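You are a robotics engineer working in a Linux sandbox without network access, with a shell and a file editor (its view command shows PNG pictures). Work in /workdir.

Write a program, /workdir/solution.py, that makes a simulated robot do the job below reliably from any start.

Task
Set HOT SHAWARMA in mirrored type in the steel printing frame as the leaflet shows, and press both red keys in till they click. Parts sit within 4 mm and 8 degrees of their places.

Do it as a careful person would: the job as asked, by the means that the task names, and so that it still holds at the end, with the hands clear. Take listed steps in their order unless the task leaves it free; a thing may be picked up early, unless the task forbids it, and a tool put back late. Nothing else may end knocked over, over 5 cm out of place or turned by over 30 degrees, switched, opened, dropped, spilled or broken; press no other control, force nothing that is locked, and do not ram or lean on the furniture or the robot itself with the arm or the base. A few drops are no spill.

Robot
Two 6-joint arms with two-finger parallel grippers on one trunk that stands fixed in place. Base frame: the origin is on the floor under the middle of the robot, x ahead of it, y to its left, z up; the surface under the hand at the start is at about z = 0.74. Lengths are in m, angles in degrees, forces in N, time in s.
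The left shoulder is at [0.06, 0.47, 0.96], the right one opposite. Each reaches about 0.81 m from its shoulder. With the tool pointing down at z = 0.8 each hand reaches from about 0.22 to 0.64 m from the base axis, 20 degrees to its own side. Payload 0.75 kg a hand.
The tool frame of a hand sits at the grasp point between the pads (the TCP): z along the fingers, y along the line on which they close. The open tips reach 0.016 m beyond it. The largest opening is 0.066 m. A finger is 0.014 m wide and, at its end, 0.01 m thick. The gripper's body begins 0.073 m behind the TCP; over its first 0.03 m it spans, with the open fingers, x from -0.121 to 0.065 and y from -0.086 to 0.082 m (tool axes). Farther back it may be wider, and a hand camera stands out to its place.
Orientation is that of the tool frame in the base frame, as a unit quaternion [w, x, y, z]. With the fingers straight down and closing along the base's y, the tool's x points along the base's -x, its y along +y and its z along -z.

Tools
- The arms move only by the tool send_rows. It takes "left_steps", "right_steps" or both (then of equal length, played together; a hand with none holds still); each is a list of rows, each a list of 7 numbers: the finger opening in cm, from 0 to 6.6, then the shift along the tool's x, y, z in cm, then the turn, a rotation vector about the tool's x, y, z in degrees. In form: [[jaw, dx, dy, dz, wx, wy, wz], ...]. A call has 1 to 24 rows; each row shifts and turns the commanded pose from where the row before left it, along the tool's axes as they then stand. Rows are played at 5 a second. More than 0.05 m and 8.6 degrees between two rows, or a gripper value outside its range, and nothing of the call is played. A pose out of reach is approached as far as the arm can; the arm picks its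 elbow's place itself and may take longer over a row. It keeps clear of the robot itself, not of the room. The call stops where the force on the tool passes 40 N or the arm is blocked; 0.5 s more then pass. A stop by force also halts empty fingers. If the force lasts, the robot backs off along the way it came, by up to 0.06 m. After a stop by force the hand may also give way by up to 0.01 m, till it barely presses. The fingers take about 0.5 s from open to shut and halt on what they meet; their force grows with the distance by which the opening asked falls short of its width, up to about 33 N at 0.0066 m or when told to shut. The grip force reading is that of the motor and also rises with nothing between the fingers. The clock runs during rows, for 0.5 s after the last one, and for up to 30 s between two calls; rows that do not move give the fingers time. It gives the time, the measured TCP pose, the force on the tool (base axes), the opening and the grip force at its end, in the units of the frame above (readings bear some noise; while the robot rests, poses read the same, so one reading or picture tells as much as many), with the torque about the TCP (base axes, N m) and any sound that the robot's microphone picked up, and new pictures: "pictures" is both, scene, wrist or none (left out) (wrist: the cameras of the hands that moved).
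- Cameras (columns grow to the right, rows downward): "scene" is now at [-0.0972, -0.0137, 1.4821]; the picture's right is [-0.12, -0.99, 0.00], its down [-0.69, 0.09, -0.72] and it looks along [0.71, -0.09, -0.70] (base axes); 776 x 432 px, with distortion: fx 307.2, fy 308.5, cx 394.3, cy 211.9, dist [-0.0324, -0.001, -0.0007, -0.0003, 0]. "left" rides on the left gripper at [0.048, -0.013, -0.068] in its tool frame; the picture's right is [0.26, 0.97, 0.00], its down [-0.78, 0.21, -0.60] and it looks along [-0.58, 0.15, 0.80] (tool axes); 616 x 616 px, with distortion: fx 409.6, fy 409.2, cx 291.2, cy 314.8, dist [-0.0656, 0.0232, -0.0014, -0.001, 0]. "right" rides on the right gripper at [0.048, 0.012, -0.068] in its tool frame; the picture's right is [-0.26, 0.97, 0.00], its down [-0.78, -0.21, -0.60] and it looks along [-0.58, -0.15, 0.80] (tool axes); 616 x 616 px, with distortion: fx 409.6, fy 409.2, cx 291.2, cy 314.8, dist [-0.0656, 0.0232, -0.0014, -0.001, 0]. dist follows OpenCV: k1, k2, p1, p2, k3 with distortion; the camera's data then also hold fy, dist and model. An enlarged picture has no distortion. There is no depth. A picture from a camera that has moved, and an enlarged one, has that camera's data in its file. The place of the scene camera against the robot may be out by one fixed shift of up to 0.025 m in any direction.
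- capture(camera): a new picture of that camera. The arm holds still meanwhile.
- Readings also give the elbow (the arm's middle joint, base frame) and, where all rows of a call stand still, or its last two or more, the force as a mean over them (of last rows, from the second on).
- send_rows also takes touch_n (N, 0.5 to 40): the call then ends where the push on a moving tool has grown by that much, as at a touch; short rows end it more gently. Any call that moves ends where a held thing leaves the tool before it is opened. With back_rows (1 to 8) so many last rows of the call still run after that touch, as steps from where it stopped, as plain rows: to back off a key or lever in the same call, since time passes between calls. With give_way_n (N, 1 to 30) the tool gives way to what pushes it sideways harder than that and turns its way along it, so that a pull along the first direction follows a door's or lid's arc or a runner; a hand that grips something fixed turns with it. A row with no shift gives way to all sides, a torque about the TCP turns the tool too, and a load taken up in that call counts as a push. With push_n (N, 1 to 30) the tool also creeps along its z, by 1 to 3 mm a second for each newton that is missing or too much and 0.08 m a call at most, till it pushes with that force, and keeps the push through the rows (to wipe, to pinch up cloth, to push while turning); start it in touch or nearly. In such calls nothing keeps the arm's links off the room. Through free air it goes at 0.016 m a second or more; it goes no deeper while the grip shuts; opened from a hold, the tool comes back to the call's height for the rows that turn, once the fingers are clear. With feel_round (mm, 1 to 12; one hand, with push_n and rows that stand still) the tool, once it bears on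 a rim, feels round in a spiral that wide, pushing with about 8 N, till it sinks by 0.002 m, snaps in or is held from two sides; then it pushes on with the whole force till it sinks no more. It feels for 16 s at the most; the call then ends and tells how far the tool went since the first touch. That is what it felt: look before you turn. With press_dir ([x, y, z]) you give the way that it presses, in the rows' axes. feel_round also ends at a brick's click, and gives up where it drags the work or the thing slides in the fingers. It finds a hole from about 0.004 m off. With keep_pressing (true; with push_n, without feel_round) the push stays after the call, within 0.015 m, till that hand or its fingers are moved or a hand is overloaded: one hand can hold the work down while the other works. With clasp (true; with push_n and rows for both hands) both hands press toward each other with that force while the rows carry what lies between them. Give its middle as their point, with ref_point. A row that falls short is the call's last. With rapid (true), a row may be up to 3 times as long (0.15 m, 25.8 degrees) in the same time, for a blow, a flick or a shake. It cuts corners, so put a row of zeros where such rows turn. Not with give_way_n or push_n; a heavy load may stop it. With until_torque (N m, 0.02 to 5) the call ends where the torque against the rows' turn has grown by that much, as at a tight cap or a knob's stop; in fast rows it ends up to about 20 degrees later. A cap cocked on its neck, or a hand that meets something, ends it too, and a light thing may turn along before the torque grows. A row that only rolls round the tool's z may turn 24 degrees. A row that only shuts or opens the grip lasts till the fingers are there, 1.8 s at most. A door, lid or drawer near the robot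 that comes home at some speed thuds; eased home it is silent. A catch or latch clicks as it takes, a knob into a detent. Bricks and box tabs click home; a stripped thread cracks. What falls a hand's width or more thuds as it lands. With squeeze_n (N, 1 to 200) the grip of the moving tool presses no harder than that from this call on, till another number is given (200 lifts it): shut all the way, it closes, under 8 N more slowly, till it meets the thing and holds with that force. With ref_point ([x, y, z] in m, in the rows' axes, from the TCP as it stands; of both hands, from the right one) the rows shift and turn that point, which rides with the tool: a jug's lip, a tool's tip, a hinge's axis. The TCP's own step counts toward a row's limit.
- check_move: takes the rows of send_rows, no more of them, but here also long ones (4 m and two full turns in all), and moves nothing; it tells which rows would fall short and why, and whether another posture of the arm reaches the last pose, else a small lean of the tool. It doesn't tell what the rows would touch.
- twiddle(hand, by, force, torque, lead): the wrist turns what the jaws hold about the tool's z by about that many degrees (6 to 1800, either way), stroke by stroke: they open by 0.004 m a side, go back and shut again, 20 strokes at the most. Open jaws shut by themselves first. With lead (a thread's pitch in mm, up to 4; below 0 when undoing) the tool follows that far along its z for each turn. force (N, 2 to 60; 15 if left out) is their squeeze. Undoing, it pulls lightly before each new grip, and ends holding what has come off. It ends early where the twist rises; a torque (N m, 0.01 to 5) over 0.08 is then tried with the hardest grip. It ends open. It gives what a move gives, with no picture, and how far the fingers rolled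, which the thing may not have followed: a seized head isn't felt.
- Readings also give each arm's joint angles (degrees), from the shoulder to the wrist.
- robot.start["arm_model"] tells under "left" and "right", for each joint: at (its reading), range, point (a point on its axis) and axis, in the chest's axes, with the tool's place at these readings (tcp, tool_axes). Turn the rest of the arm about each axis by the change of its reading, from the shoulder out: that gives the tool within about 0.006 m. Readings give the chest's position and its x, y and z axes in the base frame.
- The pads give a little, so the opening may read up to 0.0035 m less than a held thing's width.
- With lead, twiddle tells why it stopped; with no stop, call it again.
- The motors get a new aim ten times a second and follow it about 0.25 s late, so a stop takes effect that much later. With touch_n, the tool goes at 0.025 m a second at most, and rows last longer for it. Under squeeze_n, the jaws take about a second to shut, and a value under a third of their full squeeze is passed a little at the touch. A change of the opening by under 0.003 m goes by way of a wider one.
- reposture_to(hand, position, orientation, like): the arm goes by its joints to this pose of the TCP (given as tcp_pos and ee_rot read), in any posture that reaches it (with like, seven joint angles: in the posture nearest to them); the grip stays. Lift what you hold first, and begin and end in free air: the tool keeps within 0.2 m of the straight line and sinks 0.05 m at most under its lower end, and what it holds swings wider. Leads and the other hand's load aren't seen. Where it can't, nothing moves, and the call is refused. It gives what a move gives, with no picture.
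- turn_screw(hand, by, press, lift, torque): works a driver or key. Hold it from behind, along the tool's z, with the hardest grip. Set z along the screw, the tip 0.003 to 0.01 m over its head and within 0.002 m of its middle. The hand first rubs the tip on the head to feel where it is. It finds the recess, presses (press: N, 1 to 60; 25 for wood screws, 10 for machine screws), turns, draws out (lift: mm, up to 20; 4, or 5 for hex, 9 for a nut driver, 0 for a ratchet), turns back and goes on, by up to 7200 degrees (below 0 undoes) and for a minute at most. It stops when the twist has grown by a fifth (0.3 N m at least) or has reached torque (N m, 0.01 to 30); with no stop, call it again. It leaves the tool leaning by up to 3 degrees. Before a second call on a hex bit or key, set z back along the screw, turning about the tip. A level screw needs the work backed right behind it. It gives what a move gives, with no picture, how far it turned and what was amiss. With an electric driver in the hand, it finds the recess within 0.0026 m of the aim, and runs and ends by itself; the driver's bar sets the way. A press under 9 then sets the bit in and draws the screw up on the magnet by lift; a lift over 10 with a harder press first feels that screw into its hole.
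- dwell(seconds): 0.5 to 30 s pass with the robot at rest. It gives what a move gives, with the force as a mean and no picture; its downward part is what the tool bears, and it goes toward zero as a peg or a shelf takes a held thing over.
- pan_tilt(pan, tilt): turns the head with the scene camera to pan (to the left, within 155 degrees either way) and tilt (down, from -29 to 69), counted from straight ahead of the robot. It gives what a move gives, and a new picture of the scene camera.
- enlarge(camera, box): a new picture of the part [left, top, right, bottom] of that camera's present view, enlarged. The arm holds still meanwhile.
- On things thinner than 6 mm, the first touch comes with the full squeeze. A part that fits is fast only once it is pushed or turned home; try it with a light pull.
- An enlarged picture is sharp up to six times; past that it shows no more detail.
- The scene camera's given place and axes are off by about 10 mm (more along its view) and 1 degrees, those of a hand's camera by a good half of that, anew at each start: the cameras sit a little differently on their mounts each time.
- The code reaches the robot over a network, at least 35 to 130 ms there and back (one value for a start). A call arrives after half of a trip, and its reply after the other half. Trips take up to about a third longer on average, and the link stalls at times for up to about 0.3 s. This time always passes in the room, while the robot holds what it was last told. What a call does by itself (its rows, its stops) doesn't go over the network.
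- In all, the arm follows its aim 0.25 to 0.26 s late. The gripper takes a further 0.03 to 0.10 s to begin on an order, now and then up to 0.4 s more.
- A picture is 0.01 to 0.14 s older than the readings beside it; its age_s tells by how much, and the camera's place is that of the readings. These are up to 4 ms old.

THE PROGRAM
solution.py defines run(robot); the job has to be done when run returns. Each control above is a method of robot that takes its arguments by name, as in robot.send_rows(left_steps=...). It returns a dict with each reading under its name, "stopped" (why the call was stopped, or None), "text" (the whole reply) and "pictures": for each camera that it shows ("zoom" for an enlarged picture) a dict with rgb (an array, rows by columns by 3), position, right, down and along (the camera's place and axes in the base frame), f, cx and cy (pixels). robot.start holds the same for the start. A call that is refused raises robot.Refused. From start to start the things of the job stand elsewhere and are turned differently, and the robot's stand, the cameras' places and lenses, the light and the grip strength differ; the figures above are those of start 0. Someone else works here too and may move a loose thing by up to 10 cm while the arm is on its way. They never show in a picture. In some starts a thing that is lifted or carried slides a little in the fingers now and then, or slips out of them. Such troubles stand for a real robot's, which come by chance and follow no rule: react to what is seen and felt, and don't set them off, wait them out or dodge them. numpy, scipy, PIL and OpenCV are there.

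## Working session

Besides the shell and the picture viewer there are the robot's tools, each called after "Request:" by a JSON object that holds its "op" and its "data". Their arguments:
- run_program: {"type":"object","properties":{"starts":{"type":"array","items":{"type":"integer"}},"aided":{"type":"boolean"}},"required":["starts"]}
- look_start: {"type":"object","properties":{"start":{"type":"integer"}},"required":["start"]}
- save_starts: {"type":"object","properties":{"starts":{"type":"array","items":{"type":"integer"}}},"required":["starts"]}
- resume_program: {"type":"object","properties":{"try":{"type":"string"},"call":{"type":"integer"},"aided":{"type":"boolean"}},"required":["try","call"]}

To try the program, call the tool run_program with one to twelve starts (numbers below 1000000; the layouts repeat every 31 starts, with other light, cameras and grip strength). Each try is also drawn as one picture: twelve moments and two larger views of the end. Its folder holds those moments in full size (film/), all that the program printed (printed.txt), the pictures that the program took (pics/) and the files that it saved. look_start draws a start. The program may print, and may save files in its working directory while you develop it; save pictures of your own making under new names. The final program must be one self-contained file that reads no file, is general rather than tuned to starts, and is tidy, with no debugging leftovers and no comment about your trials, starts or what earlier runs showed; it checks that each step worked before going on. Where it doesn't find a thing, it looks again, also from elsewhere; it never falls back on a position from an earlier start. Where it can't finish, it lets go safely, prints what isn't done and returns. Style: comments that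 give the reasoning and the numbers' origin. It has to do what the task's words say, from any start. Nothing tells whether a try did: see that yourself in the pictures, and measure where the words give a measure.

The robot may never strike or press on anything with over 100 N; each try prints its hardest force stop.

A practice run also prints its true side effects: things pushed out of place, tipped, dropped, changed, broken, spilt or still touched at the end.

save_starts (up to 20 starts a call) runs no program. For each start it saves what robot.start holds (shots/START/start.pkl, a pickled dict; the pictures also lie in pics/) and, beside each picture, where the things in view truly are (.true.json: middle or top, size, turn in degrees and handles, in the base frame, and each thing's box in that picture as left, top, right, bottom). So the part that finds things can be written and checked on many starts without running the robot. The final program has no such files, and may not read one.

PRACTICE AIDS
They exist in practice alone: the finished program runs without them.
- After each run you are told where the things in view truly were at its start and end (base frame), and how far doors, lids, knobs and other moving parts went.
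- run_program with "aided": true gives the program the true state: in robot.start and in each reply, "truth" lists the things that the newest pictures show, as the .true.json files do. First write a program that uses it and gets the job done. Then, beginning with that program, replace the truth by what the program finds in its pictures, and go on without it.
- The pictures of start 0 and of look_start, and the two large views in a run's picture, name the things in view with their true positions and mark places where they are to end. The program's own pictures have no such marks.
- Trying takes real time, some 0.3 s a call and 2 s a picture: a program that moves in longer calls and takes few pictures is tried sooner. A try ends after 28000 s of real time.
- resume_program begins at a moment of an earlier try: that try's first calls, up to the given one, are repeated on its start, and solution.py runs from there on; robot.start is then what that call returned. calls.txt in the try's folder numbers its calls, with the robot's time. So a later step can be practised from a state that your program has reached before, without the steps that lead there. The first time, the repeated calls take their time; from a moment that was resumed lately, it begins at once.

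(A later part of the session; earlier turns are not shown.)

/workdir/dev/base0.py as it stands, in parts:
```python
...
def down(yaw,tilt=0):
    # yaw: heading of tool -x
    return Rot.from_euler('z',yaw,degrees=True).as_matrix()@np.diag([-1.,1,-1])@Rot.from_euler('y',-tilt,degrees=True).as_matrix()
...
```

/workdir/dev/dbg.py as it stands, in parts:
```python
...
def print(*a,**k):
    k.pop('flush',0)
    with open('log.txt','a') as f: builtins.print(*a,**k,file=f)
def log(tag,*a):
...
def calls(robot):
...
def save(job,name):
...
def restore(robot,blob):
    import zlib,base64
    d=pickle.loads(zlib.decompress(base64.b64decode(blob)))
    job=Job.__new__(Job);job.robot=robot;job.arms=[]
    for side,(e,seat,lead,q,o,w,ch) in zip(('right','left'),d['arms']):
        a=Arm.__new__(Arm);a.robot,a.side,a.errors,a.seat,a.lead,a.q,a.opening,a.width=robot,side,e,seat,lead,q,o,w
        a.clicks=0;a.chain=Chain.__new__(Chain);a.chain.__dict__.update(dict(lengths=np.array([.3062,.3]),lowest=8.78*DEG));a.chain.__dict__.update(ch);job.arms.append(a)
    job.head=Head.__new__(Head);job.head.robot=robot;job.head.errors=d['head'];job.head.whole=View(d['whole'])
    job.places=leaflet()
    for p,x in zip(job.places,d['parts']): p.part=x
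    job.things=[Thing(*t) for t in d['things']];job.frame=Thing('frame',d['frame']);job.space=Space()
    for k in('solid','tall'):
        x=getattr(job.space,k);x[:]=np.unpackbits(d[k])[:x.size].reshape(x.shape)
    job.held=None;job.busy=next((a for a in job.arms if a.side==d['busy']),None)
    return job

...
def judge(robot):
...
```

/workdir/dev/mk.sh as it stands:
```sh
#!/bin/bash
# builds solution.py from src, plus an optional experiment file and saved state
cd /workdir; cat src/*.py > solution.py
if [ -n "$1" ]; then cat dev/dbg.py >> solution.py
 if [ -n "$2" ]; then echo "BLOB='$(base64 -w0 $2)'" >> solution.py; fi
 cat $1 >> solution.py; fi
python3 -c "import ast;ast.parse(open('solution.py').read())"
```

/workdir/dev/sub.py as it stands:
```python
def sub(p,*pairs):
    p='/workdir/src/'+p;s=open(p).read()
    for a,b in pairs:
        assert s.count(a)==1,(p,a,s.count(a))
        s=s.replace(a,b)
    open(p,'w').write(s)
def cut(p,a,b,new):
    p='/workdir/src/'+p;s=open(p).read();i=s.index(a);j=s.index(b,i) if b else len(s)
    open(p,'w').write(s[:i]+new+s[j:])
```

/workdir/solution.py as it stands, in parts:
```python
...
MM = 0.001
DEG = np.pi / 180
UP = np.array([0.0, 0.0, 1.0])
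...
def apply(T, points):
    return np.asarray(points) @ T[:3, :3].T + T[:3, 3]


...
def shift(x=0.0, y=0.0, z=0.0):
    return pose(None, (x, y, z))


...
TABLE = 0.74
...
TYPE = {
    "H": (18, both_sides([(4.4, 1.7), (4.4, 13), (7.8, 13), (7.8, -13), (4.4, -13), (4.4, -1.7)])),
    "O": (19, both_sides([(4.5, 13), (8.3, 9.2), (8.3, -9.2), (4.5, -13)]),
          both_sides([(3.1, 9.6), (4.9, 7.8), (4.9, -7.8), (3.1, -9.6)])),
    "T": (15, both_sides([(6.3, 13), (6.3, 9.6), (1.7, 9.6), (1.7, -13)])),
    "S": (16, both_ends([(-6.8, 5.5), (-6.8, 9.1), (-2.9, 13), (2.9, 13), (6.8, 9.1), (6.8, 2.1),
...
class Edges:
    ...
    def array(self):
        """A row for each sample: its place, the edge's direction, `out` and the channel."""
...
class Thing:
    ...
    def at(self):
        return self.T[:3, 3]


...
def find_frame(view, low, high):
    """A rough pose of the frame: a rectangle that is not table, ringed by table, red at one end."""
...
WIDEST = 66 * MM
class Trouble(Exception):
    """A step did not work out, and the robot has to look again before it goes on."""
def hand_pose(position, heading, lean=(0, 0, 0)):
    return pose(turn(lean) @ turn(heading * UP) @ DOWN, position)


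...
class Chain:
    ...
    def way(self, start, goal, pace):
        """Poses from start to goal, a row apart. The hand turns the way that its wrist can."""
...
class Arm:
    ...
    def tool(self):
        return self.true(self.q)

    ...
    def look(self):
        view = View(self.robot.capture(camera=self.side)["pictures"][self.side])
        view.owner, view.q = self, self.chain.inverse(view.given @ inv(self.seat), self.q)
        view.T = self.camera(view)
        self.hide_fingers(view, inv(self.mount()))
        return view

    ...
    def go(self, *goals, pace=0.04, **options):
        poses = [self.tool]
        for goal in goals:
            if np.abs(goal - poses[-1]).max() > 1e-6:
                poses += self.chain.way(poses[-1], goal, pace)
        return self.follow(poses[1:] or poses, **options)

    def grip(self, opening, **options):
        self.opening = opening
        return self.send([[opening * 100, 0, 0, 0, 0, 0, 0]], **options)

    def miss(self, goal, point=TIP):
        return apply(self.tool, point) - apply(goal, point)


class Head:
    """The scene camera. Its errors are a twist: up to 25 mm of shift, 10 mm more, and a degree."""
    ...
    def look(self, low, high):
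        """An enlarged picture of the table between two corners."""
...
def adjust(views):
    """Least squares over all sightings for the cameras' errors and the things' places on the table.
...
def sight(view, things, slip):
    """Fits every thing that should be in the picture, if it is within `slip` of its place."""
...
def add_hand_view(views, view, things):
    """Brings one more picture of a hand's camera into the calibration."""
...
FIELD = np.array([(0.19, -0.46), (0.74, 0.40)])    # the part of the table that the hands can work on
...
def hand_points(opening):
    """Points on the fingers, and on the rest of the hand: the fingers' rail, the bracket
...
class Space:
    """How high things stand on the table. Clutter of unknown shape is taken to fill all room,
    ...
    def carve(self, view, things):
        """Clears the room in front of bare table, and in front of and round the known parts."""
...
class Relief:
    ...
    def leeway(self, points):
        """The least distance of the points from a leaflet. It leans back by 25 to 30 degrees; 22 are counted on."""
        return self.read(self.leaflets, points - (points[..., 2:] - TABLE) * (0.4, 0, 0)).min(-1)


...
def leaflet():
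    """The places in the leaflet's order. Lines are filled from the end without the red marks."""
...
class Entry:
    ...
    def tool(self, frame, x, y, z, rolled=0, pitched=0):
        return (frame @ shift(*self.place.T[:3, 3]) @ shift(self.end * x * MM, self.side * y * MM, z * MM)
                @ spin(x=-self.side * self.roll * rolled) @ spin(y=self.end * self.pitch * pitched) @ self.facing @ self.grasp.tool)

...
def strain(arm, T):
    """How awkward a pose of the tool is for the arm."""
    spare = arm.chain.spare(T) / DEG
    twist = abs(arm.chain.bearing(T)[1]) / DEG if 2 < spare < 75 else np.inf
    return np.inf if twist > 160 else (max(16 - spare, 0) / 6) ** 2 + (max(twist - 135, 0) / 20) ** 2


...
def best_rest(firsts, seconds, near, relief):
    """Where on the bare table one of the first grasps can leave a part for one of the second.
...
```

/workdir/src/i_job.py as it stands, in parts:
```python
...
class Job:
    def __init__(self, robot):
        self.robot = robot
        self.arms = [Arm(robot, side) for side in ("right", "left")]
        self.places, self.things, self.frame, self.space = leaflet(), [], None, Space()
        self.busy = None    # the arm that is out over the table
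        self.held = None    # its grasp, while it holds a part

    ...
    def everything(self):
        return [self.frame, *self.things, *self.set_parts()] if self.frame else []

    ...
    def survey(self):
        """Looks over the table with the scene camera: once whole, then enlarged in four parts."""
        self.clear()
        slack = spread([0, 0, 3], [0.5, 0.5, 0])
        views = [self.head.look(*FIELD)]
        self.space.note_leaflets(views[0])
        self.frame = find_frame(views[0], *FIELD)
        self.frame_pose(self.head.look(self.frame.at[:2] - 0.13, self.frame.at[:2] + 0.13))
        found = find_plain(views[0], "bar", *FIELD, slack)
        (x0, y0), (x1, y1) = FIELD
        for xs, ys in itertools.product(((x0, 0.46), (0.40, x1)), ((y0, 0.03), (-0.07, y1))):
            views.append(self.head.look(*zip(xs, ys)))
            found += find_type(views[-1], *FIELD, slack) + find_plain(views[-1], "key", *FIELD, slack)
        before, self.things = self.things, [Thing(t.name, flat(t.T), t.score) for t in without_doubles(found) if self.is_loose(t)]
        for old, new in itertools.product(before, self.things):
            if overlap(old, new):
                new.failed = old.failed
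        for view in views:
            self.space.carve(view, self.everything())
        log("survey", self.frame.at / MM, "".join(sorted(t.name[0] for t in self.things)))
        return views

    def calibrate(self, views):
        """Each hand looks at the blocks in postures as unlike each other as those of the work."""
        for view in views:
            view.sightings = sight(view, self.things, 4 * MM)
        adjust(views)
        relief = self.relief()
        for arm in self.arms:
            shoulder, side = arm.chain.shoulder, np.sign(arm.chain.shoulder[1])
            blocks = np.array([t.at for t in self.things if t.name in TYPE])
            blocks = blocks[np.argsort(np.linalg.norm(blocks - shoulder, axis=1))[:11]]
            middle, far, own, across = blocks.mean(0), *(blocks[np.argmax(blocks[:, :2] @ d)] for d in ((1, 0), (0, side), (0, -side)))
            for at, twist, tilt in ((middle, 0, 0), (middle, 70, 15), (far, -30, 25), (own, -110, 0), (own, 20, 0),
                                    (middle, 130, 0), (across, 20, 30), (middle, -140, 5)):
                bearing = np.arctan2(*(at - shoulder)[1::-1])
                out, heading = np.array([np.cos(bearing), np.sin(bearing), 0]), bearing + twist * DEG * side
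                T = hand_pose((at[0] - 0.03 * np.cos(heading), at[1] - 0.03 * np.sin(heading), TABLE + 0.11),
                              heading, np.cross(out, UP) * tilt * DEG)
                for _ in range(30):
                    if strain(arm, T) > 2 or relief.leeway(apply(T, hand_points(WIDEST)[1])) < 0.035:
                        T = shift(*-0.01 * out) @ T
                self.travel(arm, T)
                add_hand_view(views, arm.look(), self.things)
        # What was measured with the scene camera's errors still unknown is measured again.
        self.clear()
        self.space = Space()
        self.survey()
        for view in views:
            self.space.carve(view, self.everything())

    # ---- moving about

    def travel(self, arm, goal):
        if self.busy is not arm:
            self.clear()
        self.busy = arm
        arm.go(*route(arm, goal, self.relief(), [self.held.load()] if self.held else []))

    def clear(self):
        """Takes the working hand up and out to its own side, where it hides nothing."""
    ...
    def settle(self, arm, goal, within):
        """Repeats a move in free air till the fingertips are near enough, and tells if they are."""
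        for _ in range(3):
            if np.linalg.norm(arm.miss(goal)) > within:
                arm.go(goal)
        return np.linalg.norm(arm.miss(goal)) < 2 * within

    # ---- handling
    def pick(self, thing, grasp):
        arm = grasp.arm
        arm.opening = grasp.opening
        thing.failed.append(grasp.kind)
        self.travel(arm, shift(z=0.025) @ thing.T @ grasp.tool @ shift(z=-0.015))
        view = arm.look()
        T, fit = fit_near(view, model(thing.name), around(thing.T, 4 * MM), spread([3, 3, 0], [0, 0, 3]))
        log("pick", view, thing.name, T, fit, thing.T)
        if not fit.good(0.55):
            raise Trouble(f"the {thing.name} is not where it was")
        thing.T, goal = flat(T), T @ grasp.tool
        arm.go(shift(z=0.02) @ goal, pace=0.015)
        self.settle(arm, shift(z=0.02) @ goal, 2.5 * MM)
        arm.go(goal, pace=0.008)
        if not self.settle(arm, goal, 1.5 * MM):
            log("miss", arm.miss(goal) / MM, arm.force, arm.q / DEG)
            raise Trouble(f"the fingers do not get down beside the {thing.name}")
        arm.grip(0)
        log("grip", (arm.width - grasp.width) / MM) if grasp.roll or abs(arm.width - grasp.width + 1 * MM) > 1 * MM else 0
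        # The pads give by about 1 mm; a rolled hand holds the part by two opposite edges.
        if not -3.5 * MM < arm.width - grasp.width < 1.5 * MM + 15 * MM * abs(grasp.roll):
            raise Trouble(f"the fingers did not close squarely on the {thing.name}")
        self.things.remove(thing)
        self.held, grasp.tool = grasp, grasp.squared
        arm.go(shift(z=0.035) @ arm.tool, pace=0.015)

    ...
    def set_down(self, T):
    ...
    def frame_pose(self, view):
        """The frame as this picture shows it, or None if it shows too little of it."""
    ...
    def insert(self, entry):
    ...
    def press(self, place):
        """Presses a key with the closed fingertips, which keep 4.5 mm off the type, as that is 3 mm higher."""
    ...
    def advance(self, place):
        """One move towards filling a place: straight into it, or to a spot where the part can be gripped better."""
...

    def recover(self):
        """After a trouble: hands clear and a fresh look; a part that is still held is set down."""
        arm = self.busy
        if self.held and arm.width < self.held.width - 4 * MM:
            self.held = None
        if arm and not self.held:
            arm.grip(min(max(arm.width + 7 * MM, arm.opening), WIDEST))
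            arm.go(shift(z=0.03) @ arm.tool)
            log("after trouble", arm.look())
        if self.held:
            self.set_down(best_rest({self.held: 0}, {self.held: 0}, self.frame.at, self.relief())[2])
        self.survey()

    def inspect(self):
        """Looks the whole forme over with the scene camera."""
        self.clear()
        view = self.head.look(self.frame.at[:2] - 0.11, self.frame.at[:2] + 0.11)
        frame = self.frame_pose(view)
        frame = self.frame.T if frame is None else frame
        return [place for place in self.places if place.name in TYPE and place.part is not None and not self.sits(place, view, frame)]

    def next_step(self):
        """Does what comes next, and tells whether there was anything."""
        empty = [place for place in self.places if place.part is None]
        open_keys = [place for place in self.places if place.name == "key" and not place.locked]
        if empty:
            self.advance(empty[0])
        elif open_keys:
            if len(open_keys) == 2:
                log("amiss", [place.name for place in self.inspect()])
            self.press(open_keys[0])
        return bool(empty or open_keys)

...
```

View /tmp/a.png

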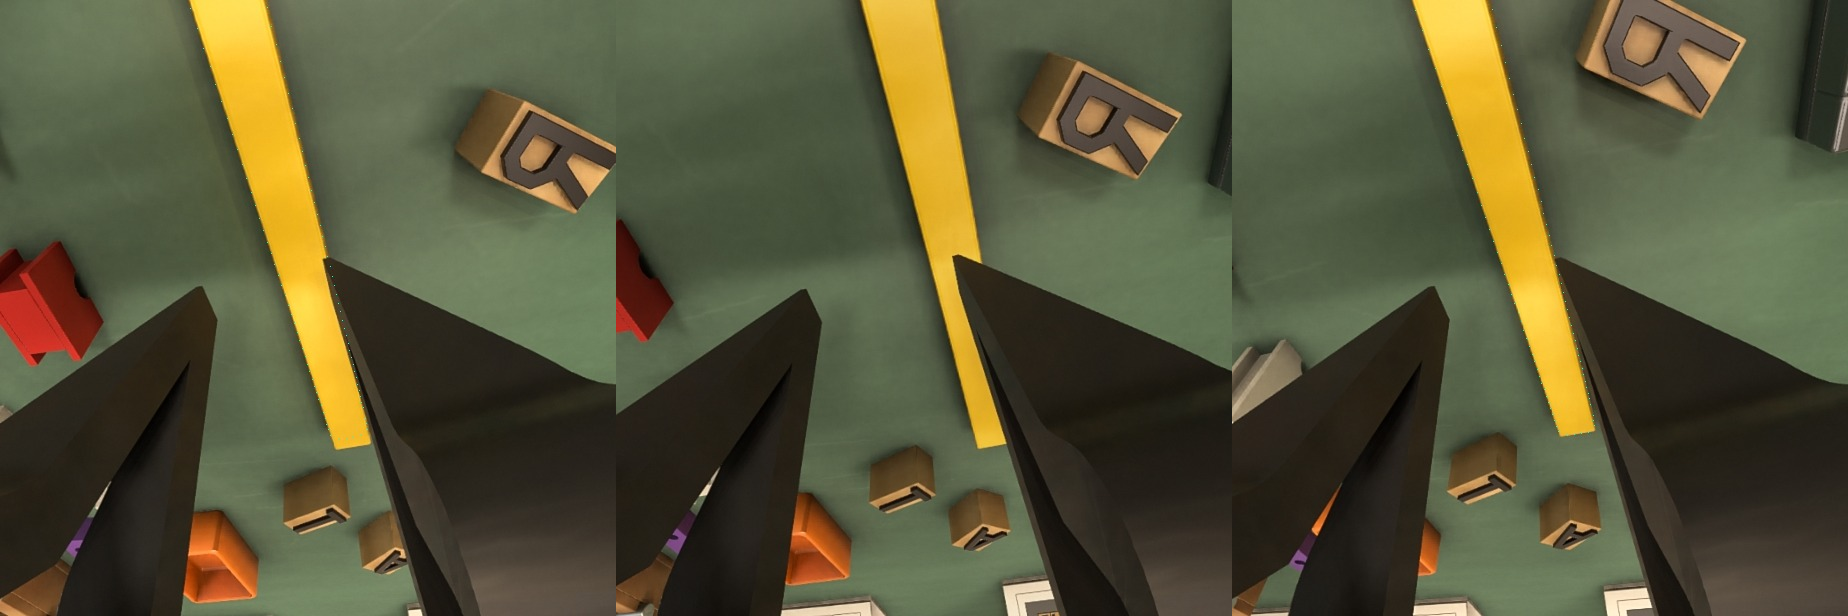

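```bash
cd /workdir; cat > /tmp/e.py <<'EOF'
import sys;sys.path.insert(0,'dev')
from sub import *
sub('i_job.py',
('''        self.places, self.things, self.frame, self.space = leaflet(), [], None, Space()
''','''        self.head, self.calibrated = Head(robot), False
        self.places, self.things, self.frame, self.space = leaflet(), [], None, Space()
'''),
('''        self.frame = find_frame(views[0], *FIELD)
        self.frame_pose(''','''        frames = (find_frame(view, *FIELD) for view in itertools.chain(views, self.sweep()))
        frame = next(filter(None, frames), None)
        if not frame:
            raise Trouble("the frame is not to be seen")
        self.frame = frame
        self.clear()
        self.frame_pose('''),
('''        if not self.settle(arm, goal, 1.5 * MM):
            log("miss", arm.miss(goal) / MM, arm.force, arm.q / DEG)
''','''        log("down", arm.miss(goal) / MM) if arm.miss(goal)[2] > 3 * MM else 0
        if arm.miss(goal)[2] < 7 * MM:    # any higher, and a finger has landed on something
            self.settle(arm, goal, 1.5 * MM)
        if np.linalg.norm(arm.miss(goal)[:2]) > 3 * MM or not -4.5 * MM < arm.miss(goal)[2] < 3 * MM:
            log("miss", arm.miss(goal) / MM, arm.force, arm.q / DEG)
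'''),
('''till the fingertips are near enough, and tells if they are."""''','''till the fingertips are near enough."""'''),
('''        return np.linalg.norm(arm.miss(goal)) < 2 * within
''',''),
)
cut('i_job.py','    def calibrate(self, views):','    # ---- moving about','''    def peer(self, arm, at, twist=0, tilt=0, height=0.11):
        """A picture of a spot by a hand's camera, from as near as reach and leaflets allow. The hand
        is turned outwards against the arm by `twist` degrees, and leans away from it by `tilt`."""
        shoulder, relief = arm.chain.shoulder, self.relief()
        bearing = np.arctan2(at[1] - shoulder[1], at[0] - shoulder[0])
        out, heading = np.array([np.cos(bearing), np.sin(bearing), 0]), bearing + twist * DEG * np.sign(shoulder[1])
        T = hand_pose((at[0] - 0.03 * np.cos(heading), at[1] - 0.03 * np.sin(heading), TABLE + height),
                      heading, np.cross(out, UP) * tilt * DEG)
        for _ in range(30):
            if strain(arm, T) > 2 or relief.leeway(apply(T, hand_points(WIDEST)[1])) < 0.035:
                T = shift(*-0.01 * out) @ T
        arm.opening = WIDEST
        self.travel(arm, T)
        return arm.look()

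    def sweep(self):
        """Pictures by the hands' cameras that together cover the table from above."""
        for arm in self.arms:
            for x, y in ((0.3, 0.05), (0.45, 0.05), (0.58, 0.1), (0.48, 0.24), (0.32, 0.24)):
                yield self.peer(arm, (x, y * np.sign(arm.chain.shoulder[1])), tilt=10, height=0.17)

    def calibrate(self):
        """Each hand looks at the blocks in postures as unlike each other as those of the work."""
        for self.busy in self.arms:
            self.clear()
        views = self.survey()
        blocks = np.array([thing.at for thing in self.things if thing.name in TYPE])
        if len(blocks) < 6:
            raise Trouble("too few blocks are to be seen")
        for view in views:
            view.sightings = sight(view, self.things, 4 * MM)
        adjust(views)
        for arm in self.arms:
            side = np.sign(arm.chain.shoulder[1])
            near = blocks[np.argsort(np.linalg.norm(blocks - arm.chain.shoulder, axis=1))[:11]]
            middle, far, own, across = near.mean(0), *(near[np.argmax(near[:, :2] @ d)] for d in ((1, 0), (0, side), (0, -side)))
            for posture in ((middle, 0, 0), (middle, 70, 15), (far, -30, 25), (own, -110, 0), (own, 20, 0),
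                            (middle, 130, 0), (across, 20, 30), (middle, -140, 5)):
                add_hand_view(views, self.peer(arm, *posture), self.things)
        # What was measured with the scene camera's errors still unknown is measured again.
        self.clear()
        self.space = Space()
        self.survey()
        for view in views:
            self.space.carve(view, self.everything())
        self.calibrated = True

''')
cut('i_job.py','    def next_step(self):',None,'''    def undone(self):
        return ([f"setting the {place.name}" for place in self.places if place.part is None]
                + ["pressing a key" for place in self.places if place.name == "key" and not place.locked])

    def next_step(self):
        empty = [place for place in self.places if place.part is None]
        open_keys = [place for place in self.places if place.name == "key" and not place.locked]
        if not self.calibrated:
            self.calibrate()
        elif empty:
            self.advance(empty[0])
        else:
            if len(open_keys) == 2:
                log("amiss", [place.name for place in self.inspect()])
            self.press(open_keys[0])

    def attempt(self, step):
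        try:
            step()
            return True
        except (Trouble, self.robot.Refused) as trouble:
            print("Trouble:", trouble)
            log("TROUBLE", self.busy and self.busy.tool[:3, 3] / MM)
            return False

    def work(self):
        """Goes on till the job is done, or 16 steps in a row have brought it no further."""
        least, idle, well = len(self.undone()), 0, True
        while self.undone() and idle < 16:
            well = self.attempt(self.next_step if well else self.recover)
            left = len(self.undone())
            least, idle = min(least, left), 0 if left < least else idle + 1

    def finish(self):
        """Empty hands, out of the way."""
        for _ in range(3):
            if self.attempt(self.let_go) and self.attempt(self.clear):
                break


def run(robot):
    job = Job(robot)
    job.work()
    job.finish()
    print("Not done: " + ", ".join(job.undone()) if job.undone() else "The forme is set and both keys have clicked.")
''')
cut('i_job.py','    def recover(self):','    def inspect','''    def let_go(self):
        """Frees the working hand, wherever it was stopped; a part that is still held is set down."""
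        arm = self.busy
        if self.held and arm.width < self.held.width - 4 * MM:
            self.held = None
        if self.held:
            T = best_rest({self.held: 0}, {self.held: 0}, self.frame.at, self.relief())[2]
            if T is None:
                raise Trouble(f"there is no room to set the {self.held.name} down")
            self.set_down(T)
        elif arm and arm.tool[2, 3] < TABLE + 0.07:
            arm.grip(min(max(arm.width + 7 * MM, arm.opening), WIDEST))
            arm.go(shift(z=0.03) @ arm.tool)
            log("after trouble", arm.look())

    def recover(self):
        self.let_go()
        self.survey()

''')
EOF
python3 /tmp/e.py
cat > dev/x8.py <<'EOF'
def run(robot):
    robot=calls(robot);t=time.time()
    job=Job(robot);job.attempt(job.calibrate);save(job,'cal')
    job.work();job.finish();builtins.print('FAILED' if job.undone() else 'DONE',job.undone());save(job,'end')
    log('amiss',[p.name for p in job.inspect()]);print('time',time.time()-t)
    judge(robot)
EOF
sed -i 's/job.held=None;job.busy=next/job.calibrated=True;job.held=None;job.busy=next/' dev/dbg.py
dev/mk.sh dev/x8.py; python3 -m pyflakes solution.py 2>&1 | head
```

```text
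python3.13: No module named pyflakes
```

Request:
{"op": "run_program", "data": {"starts": [31,32,33,34,35,37,38,39,40,42,43,44], "aided": true}}

```text
start 31: the simulator could not run this start; take another

start 32: the simulator could not run this start; take another

start 33: the program ran to its end; ended at 859 s after 486 calls; force stops 0; side effects: none; picture: runs/022_start33/film.png
truly, at the start (base frame, m): steel printing frame middle [0.306, -0.186, 0.749], turned -84.0 degrees; yellow spacing bar middle [0.4, -0.358, 0.746], turned -156.0 degrees; spit picture block middle [0.42, -0.208, 0.752], turned -122.0 degrees; letter h block middle [0.43, -0.137, 0.752], turned 39.0 degrees; letter o block middle [0.409, -0.033, 0.752], turned -94.0 degrees; letter t block middle [0.553, -0.012, 0.752], turned -87.0 degrees; spit picture block middle [0.593, -0.109, 0.752], turned -69.0 degrees; letter s block middle [0.443, -0.283, 0.752], turned -105.0 degrees; letter h block middle [0.262, 0.081, 0.752], turned 163.0 degrees; letter a block middle [0.527, -0.124, 0.752], turned -21.0 degrees; letter w block middle [0.521, -0.067, 0.752], turned 99.0 degrees; letter a block middle [0.581, -0.177, 0.752], turned -83.0 degrees; letter r block middle [0.563, 0.108, 0.752], turned -30.0 degrees; letter m block middle [0.375, 0.021, 0.752], turned -12.0 degrees; letter a block middle [0.512, 0.033, 0.752], turned 60.0 degrees; red locking key middle [0.455, 0.092, 0.75], turned -175.0 degrees
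truly, at the end (base frame, m): steel printing frame middle [0.306, -0.186, 0.749], turned -84.0 degrees; yellow spacing bar middle [0.306, -0.186, 0.752], turned 96.0 degrees; spit picture block middle [0.336, -0.244, 0.758], turned 96.0 degrees; letter h block middle [0.332, -0.208, 0.758], turned -84.0 degrees; letter o block middle [0.33, -0.189, 0.758], turned 96.0 degrees; letter t block middle [0.328, -0.173, 0.758], turned -84.0 degrees; spit picture block middle [0.324, -0.138, 0.758], turned -84.0 degrees; letter s block middle [0.292, -0.269, 0.758], turned 96.0 degrees; letter h block middle [0.29, -0.252, 0.758], turned 96.0 degrees; letter a block middle [0.288, -0.233, 0.758], turned -84.0 degrees; letter w block middle [0.285, -0.21, 0.758], turned -84.0 degrees; letter a block middle [0.283, -0.187, 0.758], turned -84.0 degrees; letter r block middle [0.28, -0.168, 0.758], turned -84.0 degrees; letter m block middle [0.278, -0.148, 0.758], turned -84.0 degrees; letter a block middle [0.276, -0.126, 0.758], turned -84.0 degrees; red locking key middle [0.273, -0.107, 0.756], turned 95.0 degrees
DONE []

start 34: the simulator could not run this start; take another

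start 35: the program ran to its end; ended at 814 s after 458 calls; force stops 0; side effects: none; picture: runs/022_start35/film.png
truly, at the start (base frame, m): steel printing frame middle [0.302, -0.081, 0.749], turned -106.0 degrees; yellow spacing bar middle [0.324, -0.243, 0.746], turned -10.0 degrees; spit picture block middle [0.598, -0.138, 0.752], turned -46.0 degrees; letter h block middle [0.449, -0.306, 0.752], turned -152.0 degrees; letter o block middle [0.559, 0.15, 0.752], turned -38.0 degrees; letter t block middle [0.412, -0.085, 0.752], turned -13.0 degrees; spit picture block middle [0.429, 0.004, 0.752], turned 64.0 degrees; letter s block middle [0.372, 0.11, 0.752], turned -180.0 degrees; letter h block middle [0.582, -0.287, 0.752], turned 82.0 degrees; letter a block middle [0.5, -0.052, 0.752], turned 172.0 degrees; letter w block middle [0.52, -0.109, 0.752], turned 99.0 degrees; letter a block middle [0.379, -0.339, 0.752], turned 44.0 degrees; letter r block middle [0.516, 0.031, 0.752], turned -98.0 degrees; letter m block middle [0.305, 0.154, 0.752], turned -73.0 degrees; letter a block middle [0.625, 0.088, 0.752], turned -53.0 degrees; red locking key middle [0.415, 0.138, 0.75], turned -165.0 degrees
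truly, at the end (base frame, m): steel printing frame middle [0.302, -0.082, 0.749], turned -106.0 degrees; yellow spacing bar middle [0.302, -0.082, 0.752], turned -106.0 degrees; spit picture block middle [0.338, -0.044, 0.758], turned -106.0 degrees; letter h block middle [0.318, -0.112, 0.758], turned -106.0 degrees; letter o block middle [0.323, -0.094, 0.758], turned -106.0 degrees; letter t block middle [0.328, -0.078, 0.758], turned -106.0 degrees; spit picture block middle [0.308, -0.147, 0.758], turned 74.0 degrees; letter s block middle [0.258, -0.153, 0.758], turned -106.0 degrees; letter h block middle [0.262, -0.137, 0.758], turned -106.0 degrees; letter a block middle [0.28, -0.073, 0.758], turned -106.0 degrees; letter w block middle [0.274, -0.096, 0.758], turned -106.0 degrees; letter a block middle [0.268, -0.119, 0.758], turned -106.0 degrees; letter r block middle [0.286, -0.056, 0.758], turned -106.0 degrees; letter m block middle [0.291, -0.036, 0.758], turned -106.0 degrees; letter a block middle [0.297, -0.015, 0.758], turned -106.0 degrees; red locking key middle [0.347, -0.009, 0.756], turned 74.0 degrees
DONE []

start 37: the simulator could not run this start; take another

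start 38: the program ran to its end; ended at 776 s after 444 calls; force stops 0; side effects: none; picture: runs/022_start38/film.png
truly, at the start (base frame, m): steel printing frame middle [0.292, -0.034, 0.749], turned -102.0 degrees; yellow spacing bar middle [0.361, -0.177, 0.746], turned 1.0 degrees; spit picture block middle [0.41, 0.007, 0.752], turned -176.0 degrees; letter h block middle [0.433, -0.29, 0.752], turned 110.0 degrees; letter o block middle [0.445, 0.169, 0.752], turned -5.0 degrees; letter t block middle [0.545, -0.121, 0.752], turned 98.0 degrees; spit picture block middle [0.486, -0.03, 0.752], turned -28.0 degrees; letter s block middle [0.376, -0.252, 0.752], turned 35.0 degrees; letter h block middle [0.522, -0.237, 0.752], turned -134.0 degrees; letter a block middle [0.524, 0.04, 0.752], turned -158.0 degrees; letter w block middle [0.408, -0.109, 0.752], turned -22.0 degrees; letter a block middle [0.279, -0.246, 0.752], turned -140.0 degrees; letter r block middle [0.601, -0.136, 0.752], turned -17.0 degrees; letter m block middle [0.584, 0.021, 0.752], turned -46.0 degrees; letter a block middle [0.279, 0.122, 0.752], turned 131.0 degrees; red locking key middle [0.37, 0.174, 0.75], turned -126.0 degrees
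truly, at the end (base frame, m): steel printing frame middle [0.292, -0.034, 0.749], turned -102.0 degrees; yellow spacing bar middle [0.292, -0.034, 0.752], turned 78.0 degrees; spit picture block middle [0.302, -0.099, 0.758], turned 78.0 degrees; letter h block middle [0.31, -0.063, 0.758], turned 77.0 degrees; letter o block middle [0.314, -0.045, 0.758], turned -103.0 degrees; letter t block middle [0.317, -0.028, 0.758], turned -103.0 degrees; spit picture block middle [0.325, 0.006, 0.758], turned -103.0 degrees; letter s block middle [0.252, -0.108, 0.758], turned 77.0 degrees; letter h block middle [0.256, -0.091, 0.758], turned -103.0 degrees; letter a block middle [0.283, 0.033, 0.758], turned -103.0 degrees; letter w block middle [0.265, -0.05, 0.758], turned -103.0 degrees; letter a block middle [0.26, -0.073, 0.758], turned -103.0 degrees; letter r block middle [0.274, -0.009, 0.758], turned -103.0 degrees; letter m block middle [0.279, 0.011, 0.758], turned -103.0 degrees; letter a block middle [0.27, -0.027, 0.758], turned -103.0 degrees; red locking key middle [0.333, 0.041, 0.756], turned 77.0 degrees
DONE []

start 39: the simulator could not run this start; take another

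start 40: the simulator could not run this start; take another

start 42: the program did not end by itself; ended at 119 s after 51 calls; force stops 0; side effects: none; picture: runs/022_start42/film.png
truly, at the start (base frame, m): steel printing frame middle [0.285, -0.039, 0.749], turned -89.0 degrees; yellow spacing bar middle [0.32, -0.253, 0.746], turned 2.0 degrees; spit picture block middle [0.446, -0.181, 0.752], turned 178.0 degrees; letter h block middle [0.522, -0.034, 0.752], turned -140.0 degrees; letter o block middle [0.612, 0.204, 0.752], turned -74.0 degrees; letter t block middle [0.463, -0.269, 0.752], turned 24.0 degrees; spit picture block middle [0.32, 0.177, 0.752], turned -116.0 degrees; letter s block middle [0.441, -0.054, 0.752], turned 9.0 degrees; letter h block middle [0.605, -0.04, 0.752], turned 76.0 degrees; letter a block middle [0.468, 0.0, 0.752], turned -166.0 degrees; letter w block middle [0.379, -0.083, 0.752], turned 158.0 degrees; letter a block middle [0.52, -0.235, 0.752], turned -133.0 degrees; letter r block middle [0.308, -0.183, 0.752], turned 147.0 degrees; letter m block middle [0.405, 0.203, 0.752], turned -167.0 degrees; letter a block middle [0.377, 0.076, 0.752], turned -38.0 degrees; red locking key middle [0.412, -0.011, 0.75], turned 110.0 degrees
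truly, at the end (base frame, m): steel printing frame middle [0.285, -0.039, 0.749], turned -89.0 degrees; yellow spacing bar middle [0.32, -0.253, 0.746], turned 2.0 degrees; spit picture block middle [0.446, -0.181, 0.752], turned 178.0 degrees; letter h block middle [0.522, -0.034, 0.752], turned -140.0 degrees; letter o block middle [0.612, 0.204, 0.752], turned -74.0 degrees; letter t block middle [0.463, -0.269, 0.752], turned 24.0 degrees; spit picture block middle [0.32, 0.177, 0.752], turned -116.0 degrees; letter s block middle [0.441, -0.054, 0.752], turned 9.0 degrees; letter h block middle [0.605, -0.04, 0.752], turned 76.0 degrees; letter a block middle [0.468, 0.0, 0.752], turned -166.0 degrees; letter w block middle [0.379, -0.083, 0.752], turned 158.0 degrees; letter a block middle [0.52, -0.235, 0.752], turned -133.0 degrees; letter r block middle [0.308, -0.183, 0.752], turned 147.0 degrees; letter m block middle [0.405, 0.203, 0.752], turned -167.0 degrees; letter a block middle [0.377, 0.076, 0.752], turned -38.0 degrees; red locking key middle [0.412, -0.011, 0.75], turned 110.0 degrees

start 43: the program ran to its end; ended at 909 s after 517 calls; force stops 0; side effects: none; picture: runs/022_start43/film.png
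truly, at the start (base frame, m): steel printing frame middle [0.346, 0.037, 0.749], turned 113.0 degrees; yellow spacing bar middle [0.398, -0.158, 0.746], turned -20.0 degrees; spit picture block middle [0.545, -0.212, 0.752], turned 79.0 degrees; letter h block middle [0.604, -0.242, 0.752], turned -167.0 degrees; letter o block middle [0.463, 0.24, 0.752], turned -48.0 degrees; letter t block middle [0.533, -0.081, 0.752], turned -126.0 degrees; spit picture block middle [0.387, 0.209, 0.752], turned -40.0 degrees; letter s block middle [0.454, -0.24, 0.752], turned 110.0 degrees; letter h block middle [0.6, 0.171, 0.752], turned -40.0 degrees; letter a block middle [0.574, 0.075, 0.752], turned 112.0 degrees; letter w block middle [0.628, -0.176, 0.752], turned 106.0 degrees; letter a block middle [0.604, -0.082, 0.752], turned 9.0 degrees; letter r block middle [0.469, 0.129, 0.752], turned 107.0 degrees; letter m block middle [0.378, 0.273, 0.752], turned -89.0 degrees; letter a block middle [0.525, 0.13, 0.752], turned 98.0 degrees; red locking key middle [0.232, 0.258, 0.75], turned -138.0 degrees
truly, at the end (base frame, m): steel printing frame middle [0.346, 0.038, 0.749], turned 113.0 degrees; yellow spacing bar middle [0.345, 0.038, 0.752], turned 113.0 degrees; spit picture block middle [0.341, -0.014, 0.758], turned 113.0 degrees; letter h block middle [0.342, 0.105, 0.758], turned 113.0 degrees; letter o block middle [0.322, 0.034, 0.758], turned -67.0 degrees; letter t block middle [0.328, 0.018, 0.758], turned 113.0 degrees; spit picture block middle [0.3, 0.085, 0.758], turned -67.0 degrees; letter s block middle [0.336, 0.121, 0.758], turned -67.0 degrees; letter h block middle [0.314, 0.051, 0.758], turned -67.0 degrees; letter a block middle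 [0.368, 0.045, 0.758], turned 113.0 degrees; letter w block middle [0.358, 0.066, 0.758], turned 113.0 degrees; letter a block middle [0.391, -0.011, 0.758], turned 113.0 degrees; letter r block middle [0.375, 0.028, 0.758], turned 113.0 degrees; letter m block middle [0.383, 0.009, 0.758], turned 113.0 degrees; letter a block middle [0.349, 0.088, 0.758], turned 113.0 degrees; red locking key middle [0.399, -0.029, 0.756], turned 113.0 degrees
DONE []

start 44: the program ran to its end; ended at 1720 s after 1093 calls; force stops 0; side effects: none; picture: runs/022_start44/film.png
truly, at the start (base frame, m): steel printing frame middle [0.271, -0.135, 0.749], turned -93.0 degrees; yellow spacing bar middle [0.376, -0.279, 0.746], turned -5.0 degrees; spit picture block middle [0.382, 0.065, 0.752], turned 27.0 degrees; letter h block middle [0.415, -0.203, 0.752], turned -94.0 degrees; letter o block middle [0.468, -0.066, 0.752], turned -92.0 degrees; letter t block middle [0.582, -0.37, 0.752], turned 116.0 degrees; spit picture block middle [0.582, 0.134, 0.752], turned 120.0 degrees; letter s block middle [0.52, -0.354, 0.752], turned 141.0 degrees; letter h block middle [0.408, 0.011, 0.752], turned 79.0 degrees; letter a block middle [0.486, -0.018, 0.752], turned 143.0 degrees; letter w block middle [0.579, 0.023, 0.752], turned -175.0 degrees; letter a block middle [0.467, -0.385, 0.752], turned -135.0 degrees; letter r block middle [0.517, -0.166, 0.752], turned -92.0 degrees; letter m block middle [0.538, -0.238, 0.752], turned 178.0 degrees; letter a block middle [0.276, 0.09, 0.752], turned -94.0 degrees; red locking key middle [0.614, -0.048, 0.75], turned -2.0 degrees
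truly, at the end (base frame, m): steel printing frame middle [0.271, -0.136, 0.749], turned -94.0 degrees; yellow spacing bar middle [0.271, -0.136, 0.752], turned 86.0 degrees; spit picture block middle [0.291, -0.198, 0.758], turned 86.0 degrees; letter h block middle [0.293, -0.162, 0.758], turned -94.0 degrees; letter o block middle [0.295, -0.141, 0.755], turned 86.0 degrees; letter t block middle [0.296, -0.115, 0.758], turned -94.0 degrees; spit picture block middle [0.297, -0.094, 0.774], turned 86.0 degrees; letter s block middle [0.243, -0.215, 0.758], turned 86.0 degrees; letter h block middle [0.244, -0.198, 0.758], turned 86.0 degrees; letter a block middle [0.252, -0.071, 0.758], turned -94.0 degrees; letter w block middle [0.246, -0.156, 0.758], turned -94.0 degrees; letter a block middle [0.245, -0.179, 0.758], turned -94.0 degrees; letter r block middle [0.249, -0.114, 0.758], turned -94.0 degrees; letter m block middle [0.251, -0.093, 0.758], turned -94.0 degrees; letter a block middle [0.248, -0.132, 0.758], turned -94.0 degrees; red locking key middle [0.253, -0.053, 0.758], turned -92.0 degrees
FAILED ['pressing a key', 'pressing a key']
```

```bash
cd /workdir; ls -d runs/022*; tail -5 runs/022_start42/printed.txt; cat runs/022_start42/log.txt; tail -3 runs/022_start42/calls.txt; free -m; dmesg 2>/dev/null | tail -5; grep -h -A1 Trouble runs/022_start{33,35,38,43}/log.txt | cut -c1-200
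```

```text
runs/022_start31
runs/022_start32
runs/022_start33
runs/022_start34
runs/022_start35
runs/022_start37
runs/022_start38
runs/022_start39
runs/022_start40
runs/022_start42
runs/022_start43
runs/022_start44
frame #1 f 0.61/308 [ 0.4 -3.1  0.9  0.  -0.  -0.5]
survey [279.9 -61.5 740. ] AAAEHHMNORSTWbkkss
frame #2 f 0.67/308 [-0.2 -1.  -1.5 -0.2  0.1 -1.4]
49 117.8 s send_rows
50 117.9 s enlarge
51 118.5 s enlarge
               total        used        free      shared  buff/cache   available
Mem:            3987         441        3433          13         371        3546
Swap:              0           0           0
Trouble: the fingers do not get down beside the T
TROUBLE [538.  -17.8 763.5]
--
Trouble: the fingers do not get down beside the R
TROUBLE [472.7 124.6 771.2]
--
Trouble: a key does not click
TROUBLE [401.5 -31.8 812.2]
```

```bash
cd /workdir; cut -c1-200 runs/022_start44/log.txt | sed -n 1,75p
```

```text
frame #1 f 0.47/308 [-0.7  0.3 -1.3 -0.1  0.1 -0.5]
survey [ 250.3 -138.3  740. ] AAAEHHMNORSTWbkkss
frame #2 f 0.70/308 [ 0.8 -3.2 -2.6 -0.3  0.  -1.4]
survey [ 267.8 -136.7  740. ] AAAEHHMNORSTWbkkss
saved cal call 55
plan bar 1.3 ('right', 2) 0.0 False 0.0 0.0 0.0
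pick #3 bar 0.89/53 [-0.1  0.5 -1.3  0.1 -0.   0.1]
held #4 bar 1.00/22 [ 0.1  0.2  0.6  0.2 -0.3 -0.1]
frame #4 f 0.83/63 [ 0.1 -1.  -1.  -0.1 -0.1  0. ]
steps [-3.1 -4.3 21.3] [-1.5 -3.7 14.7] [ 1.7 -2.6 14. ] [ 1.5 -2.9 10.8] [ 1.4 -0.4  8.6] [ 1.8 -0.5  7.2] [1.7 0.3 0.8] -1000.0
frame #5 f 0.77/115 [-0.8  0.2 -1.  -0.1 -0.1  0.1]
placed #5 bar 0.98/47 [-1.7  0.5 -0.4  0.4  0.7 -0. ]
plan spit 3.9 ('right', 0) 0.0 False 15.0 0.0 1.1
pick #6 spit 0.83/341 [-0.7 -1.  -0.3  0.  -0.1  0.2]
held #7 spit 0.64/296 [-0.4  0.1  1.4  0.4  1.7 -0.1]
frame #7 f 0.91/82 [-0.   0.1 -0.8 -0.2 -0.1 -0.1]
steps [-4.5 -3.6 18. ] [-2.9 -3.9 11.8] [-5.2  0.9 11.7] [-5.3  0.5  7.4] [-4.6  1.4  3.5] [0.1 1.3 4.5] -1000.0
frame #8 f 0.81/215 [-0.  -0.3 -0.4  0.2 -0.   0.1]
placed #8 spit 0.68/190 [ 1.   0.6  0.2  0.4 -0.9  0.4]
plan H 0.8 ('right', 0) 1.0 False -10.0 0.0 0.5
pick #9 H 0.97/196 [-0.5 -0.1  0.1  0.   0.2  0.3]
held #10 H 0.77/138 [ 0.8 -0.2 -0.4  0.1  0.4 -0.2]
frame #10 f 0.89/125 [ 0.2 -0.  -1.3 -0.   0.1 -0.3]
steps [-5.4 -5.2 19.5] [-3.9 -3.5 11. ] [-5.6 -0.2 10.1] [-2.8 -0.3  7.9] [-3.4  0.7  2.1] [-0.1  0.7  3.1] -1.6
frame #11 f 0.77/207 [-1.4  0.2 -0.8  0.1 -0.2  0.1]
placed #11 H 0.99/80 [-0.4  0.4  0.6 -0.1  1.   0.4]
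plan O 0.2 ('right', 0) 1.0 False 5.0 0.0 0.1
pick #12 O 0.90/203 [-1.1  0.1 -0.6  0.1  0.1  0.4]
held #13 O 0.78/143 [-0.4 -0.1 -0.1  0.1 -0.8  0.5]
frame #13 f 0.84/116 [-0.6  0.1 -1.1  0.2 -0.5 -0.2]
steps [-5.2 -3.6 18.4] [-4.3 -4.5 12.1] [-3.7  0.5 12. ] [-1.7 -0.2  7. ] [-1.7  0.8  1.3] [2.  0.8 2.6] -3.2
frame #14 f 0.68/216 [ 1.1 -0.  -0.9  0.1 -0.3  0.3]
placed #14 O 0.94/84 [-0.7  0.7  0.6  0.4  0.4 -0.1]
plan T 0.3 ('right', 2) 1.0 False 0.0 0.0 0.0
pick #15 T 0.99/158 [ 0.2  1.8 -0.4  0.1 -0.  -0.2]
held #16 T 0.84/100 [ 1.3  0.2 -0.3  0.  -0.5  0.3]
frame #16 f 0.81/138 [ 0.7 -0.1 -1.9  0.  -0.5 -0.3]
steps [-5.3 -4.7 20.6] [-3.1 -1.7  9.9] [-3.1  0.1  9.7] [-3.1 -0.5  6.2] [-3.1  0.8  2. ] [-2.8  0.8  3.3] [-2.6  0.8  4.9] -3.6
frame #17 f 0.64/204 [ 0.   0.  -0.8  0.1 -0.3  0.3]
placed #17 T 0.96/48 [-5.6 -0.4  0.6 -0.2 -0.1 -0.4]
plan spit 10.8 ('left', 2) 0.0 False 15.0 0.0 [370. -30.]
pick #18 spit 0.76/341 [-0.2 -0.7 -0.2  0.  -0.1 -0.1]
miss [-0.6 -0.5  4.9] [-0.2  0.4 -0.7] [ 31.3  58.7  50.5   6.6  56.6 -33.6]
Trouble: the fingers do not get down beside the spit
TROUBLE [575.7 135.4 773.4]
after trouble #19
frame #20 f 0.64/336 [ 1.  -3.2 -2.8 -0.3  0.  -1.4]
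survey [ 267.8 -136.9  740. ] AAAEHMNRSWkks
plan spit 11.2 ('left', 2) -1.0 False 15.0 0.0 [410. -50.]
pick #21 spit 0.80/341 [-0.1 -0.4  0.1  0.  -0.1 -0.1]
down [ 1.3 -0.5  4. ]
held #22 spit 0.73/305 [ 0.1 -0.   1.   0.3  0.5  0.2]
plan spit 0.3 ('right', 2) 0.0 False 0.0 0.0 0.0
pick #23 spit 0.91/375 [-0.4  1.1  0.3 -0.  -0.1 -0.1]
held #24 spit 0.81/289 [-1.  -0.1  1.1 -0.4 -0.5  0.1]
frame #24 f 0.87/54 [-1.  -0.8 -0.8  0.2 -0.2 -0.3]
steps [-8.3 -3.9 19.1] [-11.6  -4.3  13.6] [-12.1  -4.2  11.2] [-9.1  1.  12.3] [-9.8  0.3  7.4] [-10.2   1.2   3.4] [-2.9  1.4  4.4] [-2.8  1.1  6.1] -19.1
frame #25 f 0.72/164 [ 0.4  0.1 -0.6 -0.  -0.2  0.3]
placed #25 spit 0.91/190 [-6.8 -0.6  0.7 -0.   0.3 -0.1]
plan S 0.2 ('right', 0) -1.0 False 0.0 0.0 0.0
pick #26 S 0.94/185 [ 0.3  0.3 -0.1  0.   0.1 -0.6]
held #27 S 0.78/125 [-1.2 -0.2 -0.4  0.2  0.2 -0.1]
frame #27 f 0.69/106 [ 0.1 -0.6 -1.1 -0.1 -0.1  0. ]
steps [-4.6 -4.1 19.2] [-4.8 -2.7 12.1] [-6.2  1.1 12.8] [-7.8  0.9 10.1] [-7.5  0.3  7. ] [-6.7  1.4  4. ] [-2.1  1.6  3.7] [-0.1  1.4  4. ] -1000.0
frame #28 f 0.56/200 [-0.1  0.2 -0.5 -0.2 -0.1 -0. ]
placed #28 S 0.96/72 [ 0.5 -0.3  1.  -0.3  0.9  0.5]
plan H 1.1 ('right', 0) 1.0 False 5.0 0.0 0.1
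pick #29 H 0.86/196 [-0.9 -0.3 -0.6  0.1  0.1  0.1]
held #30 H 0.67/137 [ 0.4 -0.4  1.1 -0.2  0.4  0.1]
frame #30 f 0.67/114 [ 0.1  0.2  0.3 -0.3 -0.4  0.1]
steps [-3.2 -3.3 19.2] [-1.3 -4.4  8.3] [-4.   0.3  7.4] [-5.7  0.1  5. ] [-5.9  1.   1.7] [0.5 1.  1.7] -1.9
frame #31 f 0.61/191 [-0.3  0.1 -0.5 -0.2 -0.2 -0.2]
placed #31 H 0.93/80 [-0.4 -0.8  1.   0.2  0.9  0. ]
plan A 0.0 ('right', 2) 0.0 False 0.0 0.0 0.0
pick #32 A 0.94/194 [ 0.5  0.9  0.1  0.1 -0.1 -0.2]
```

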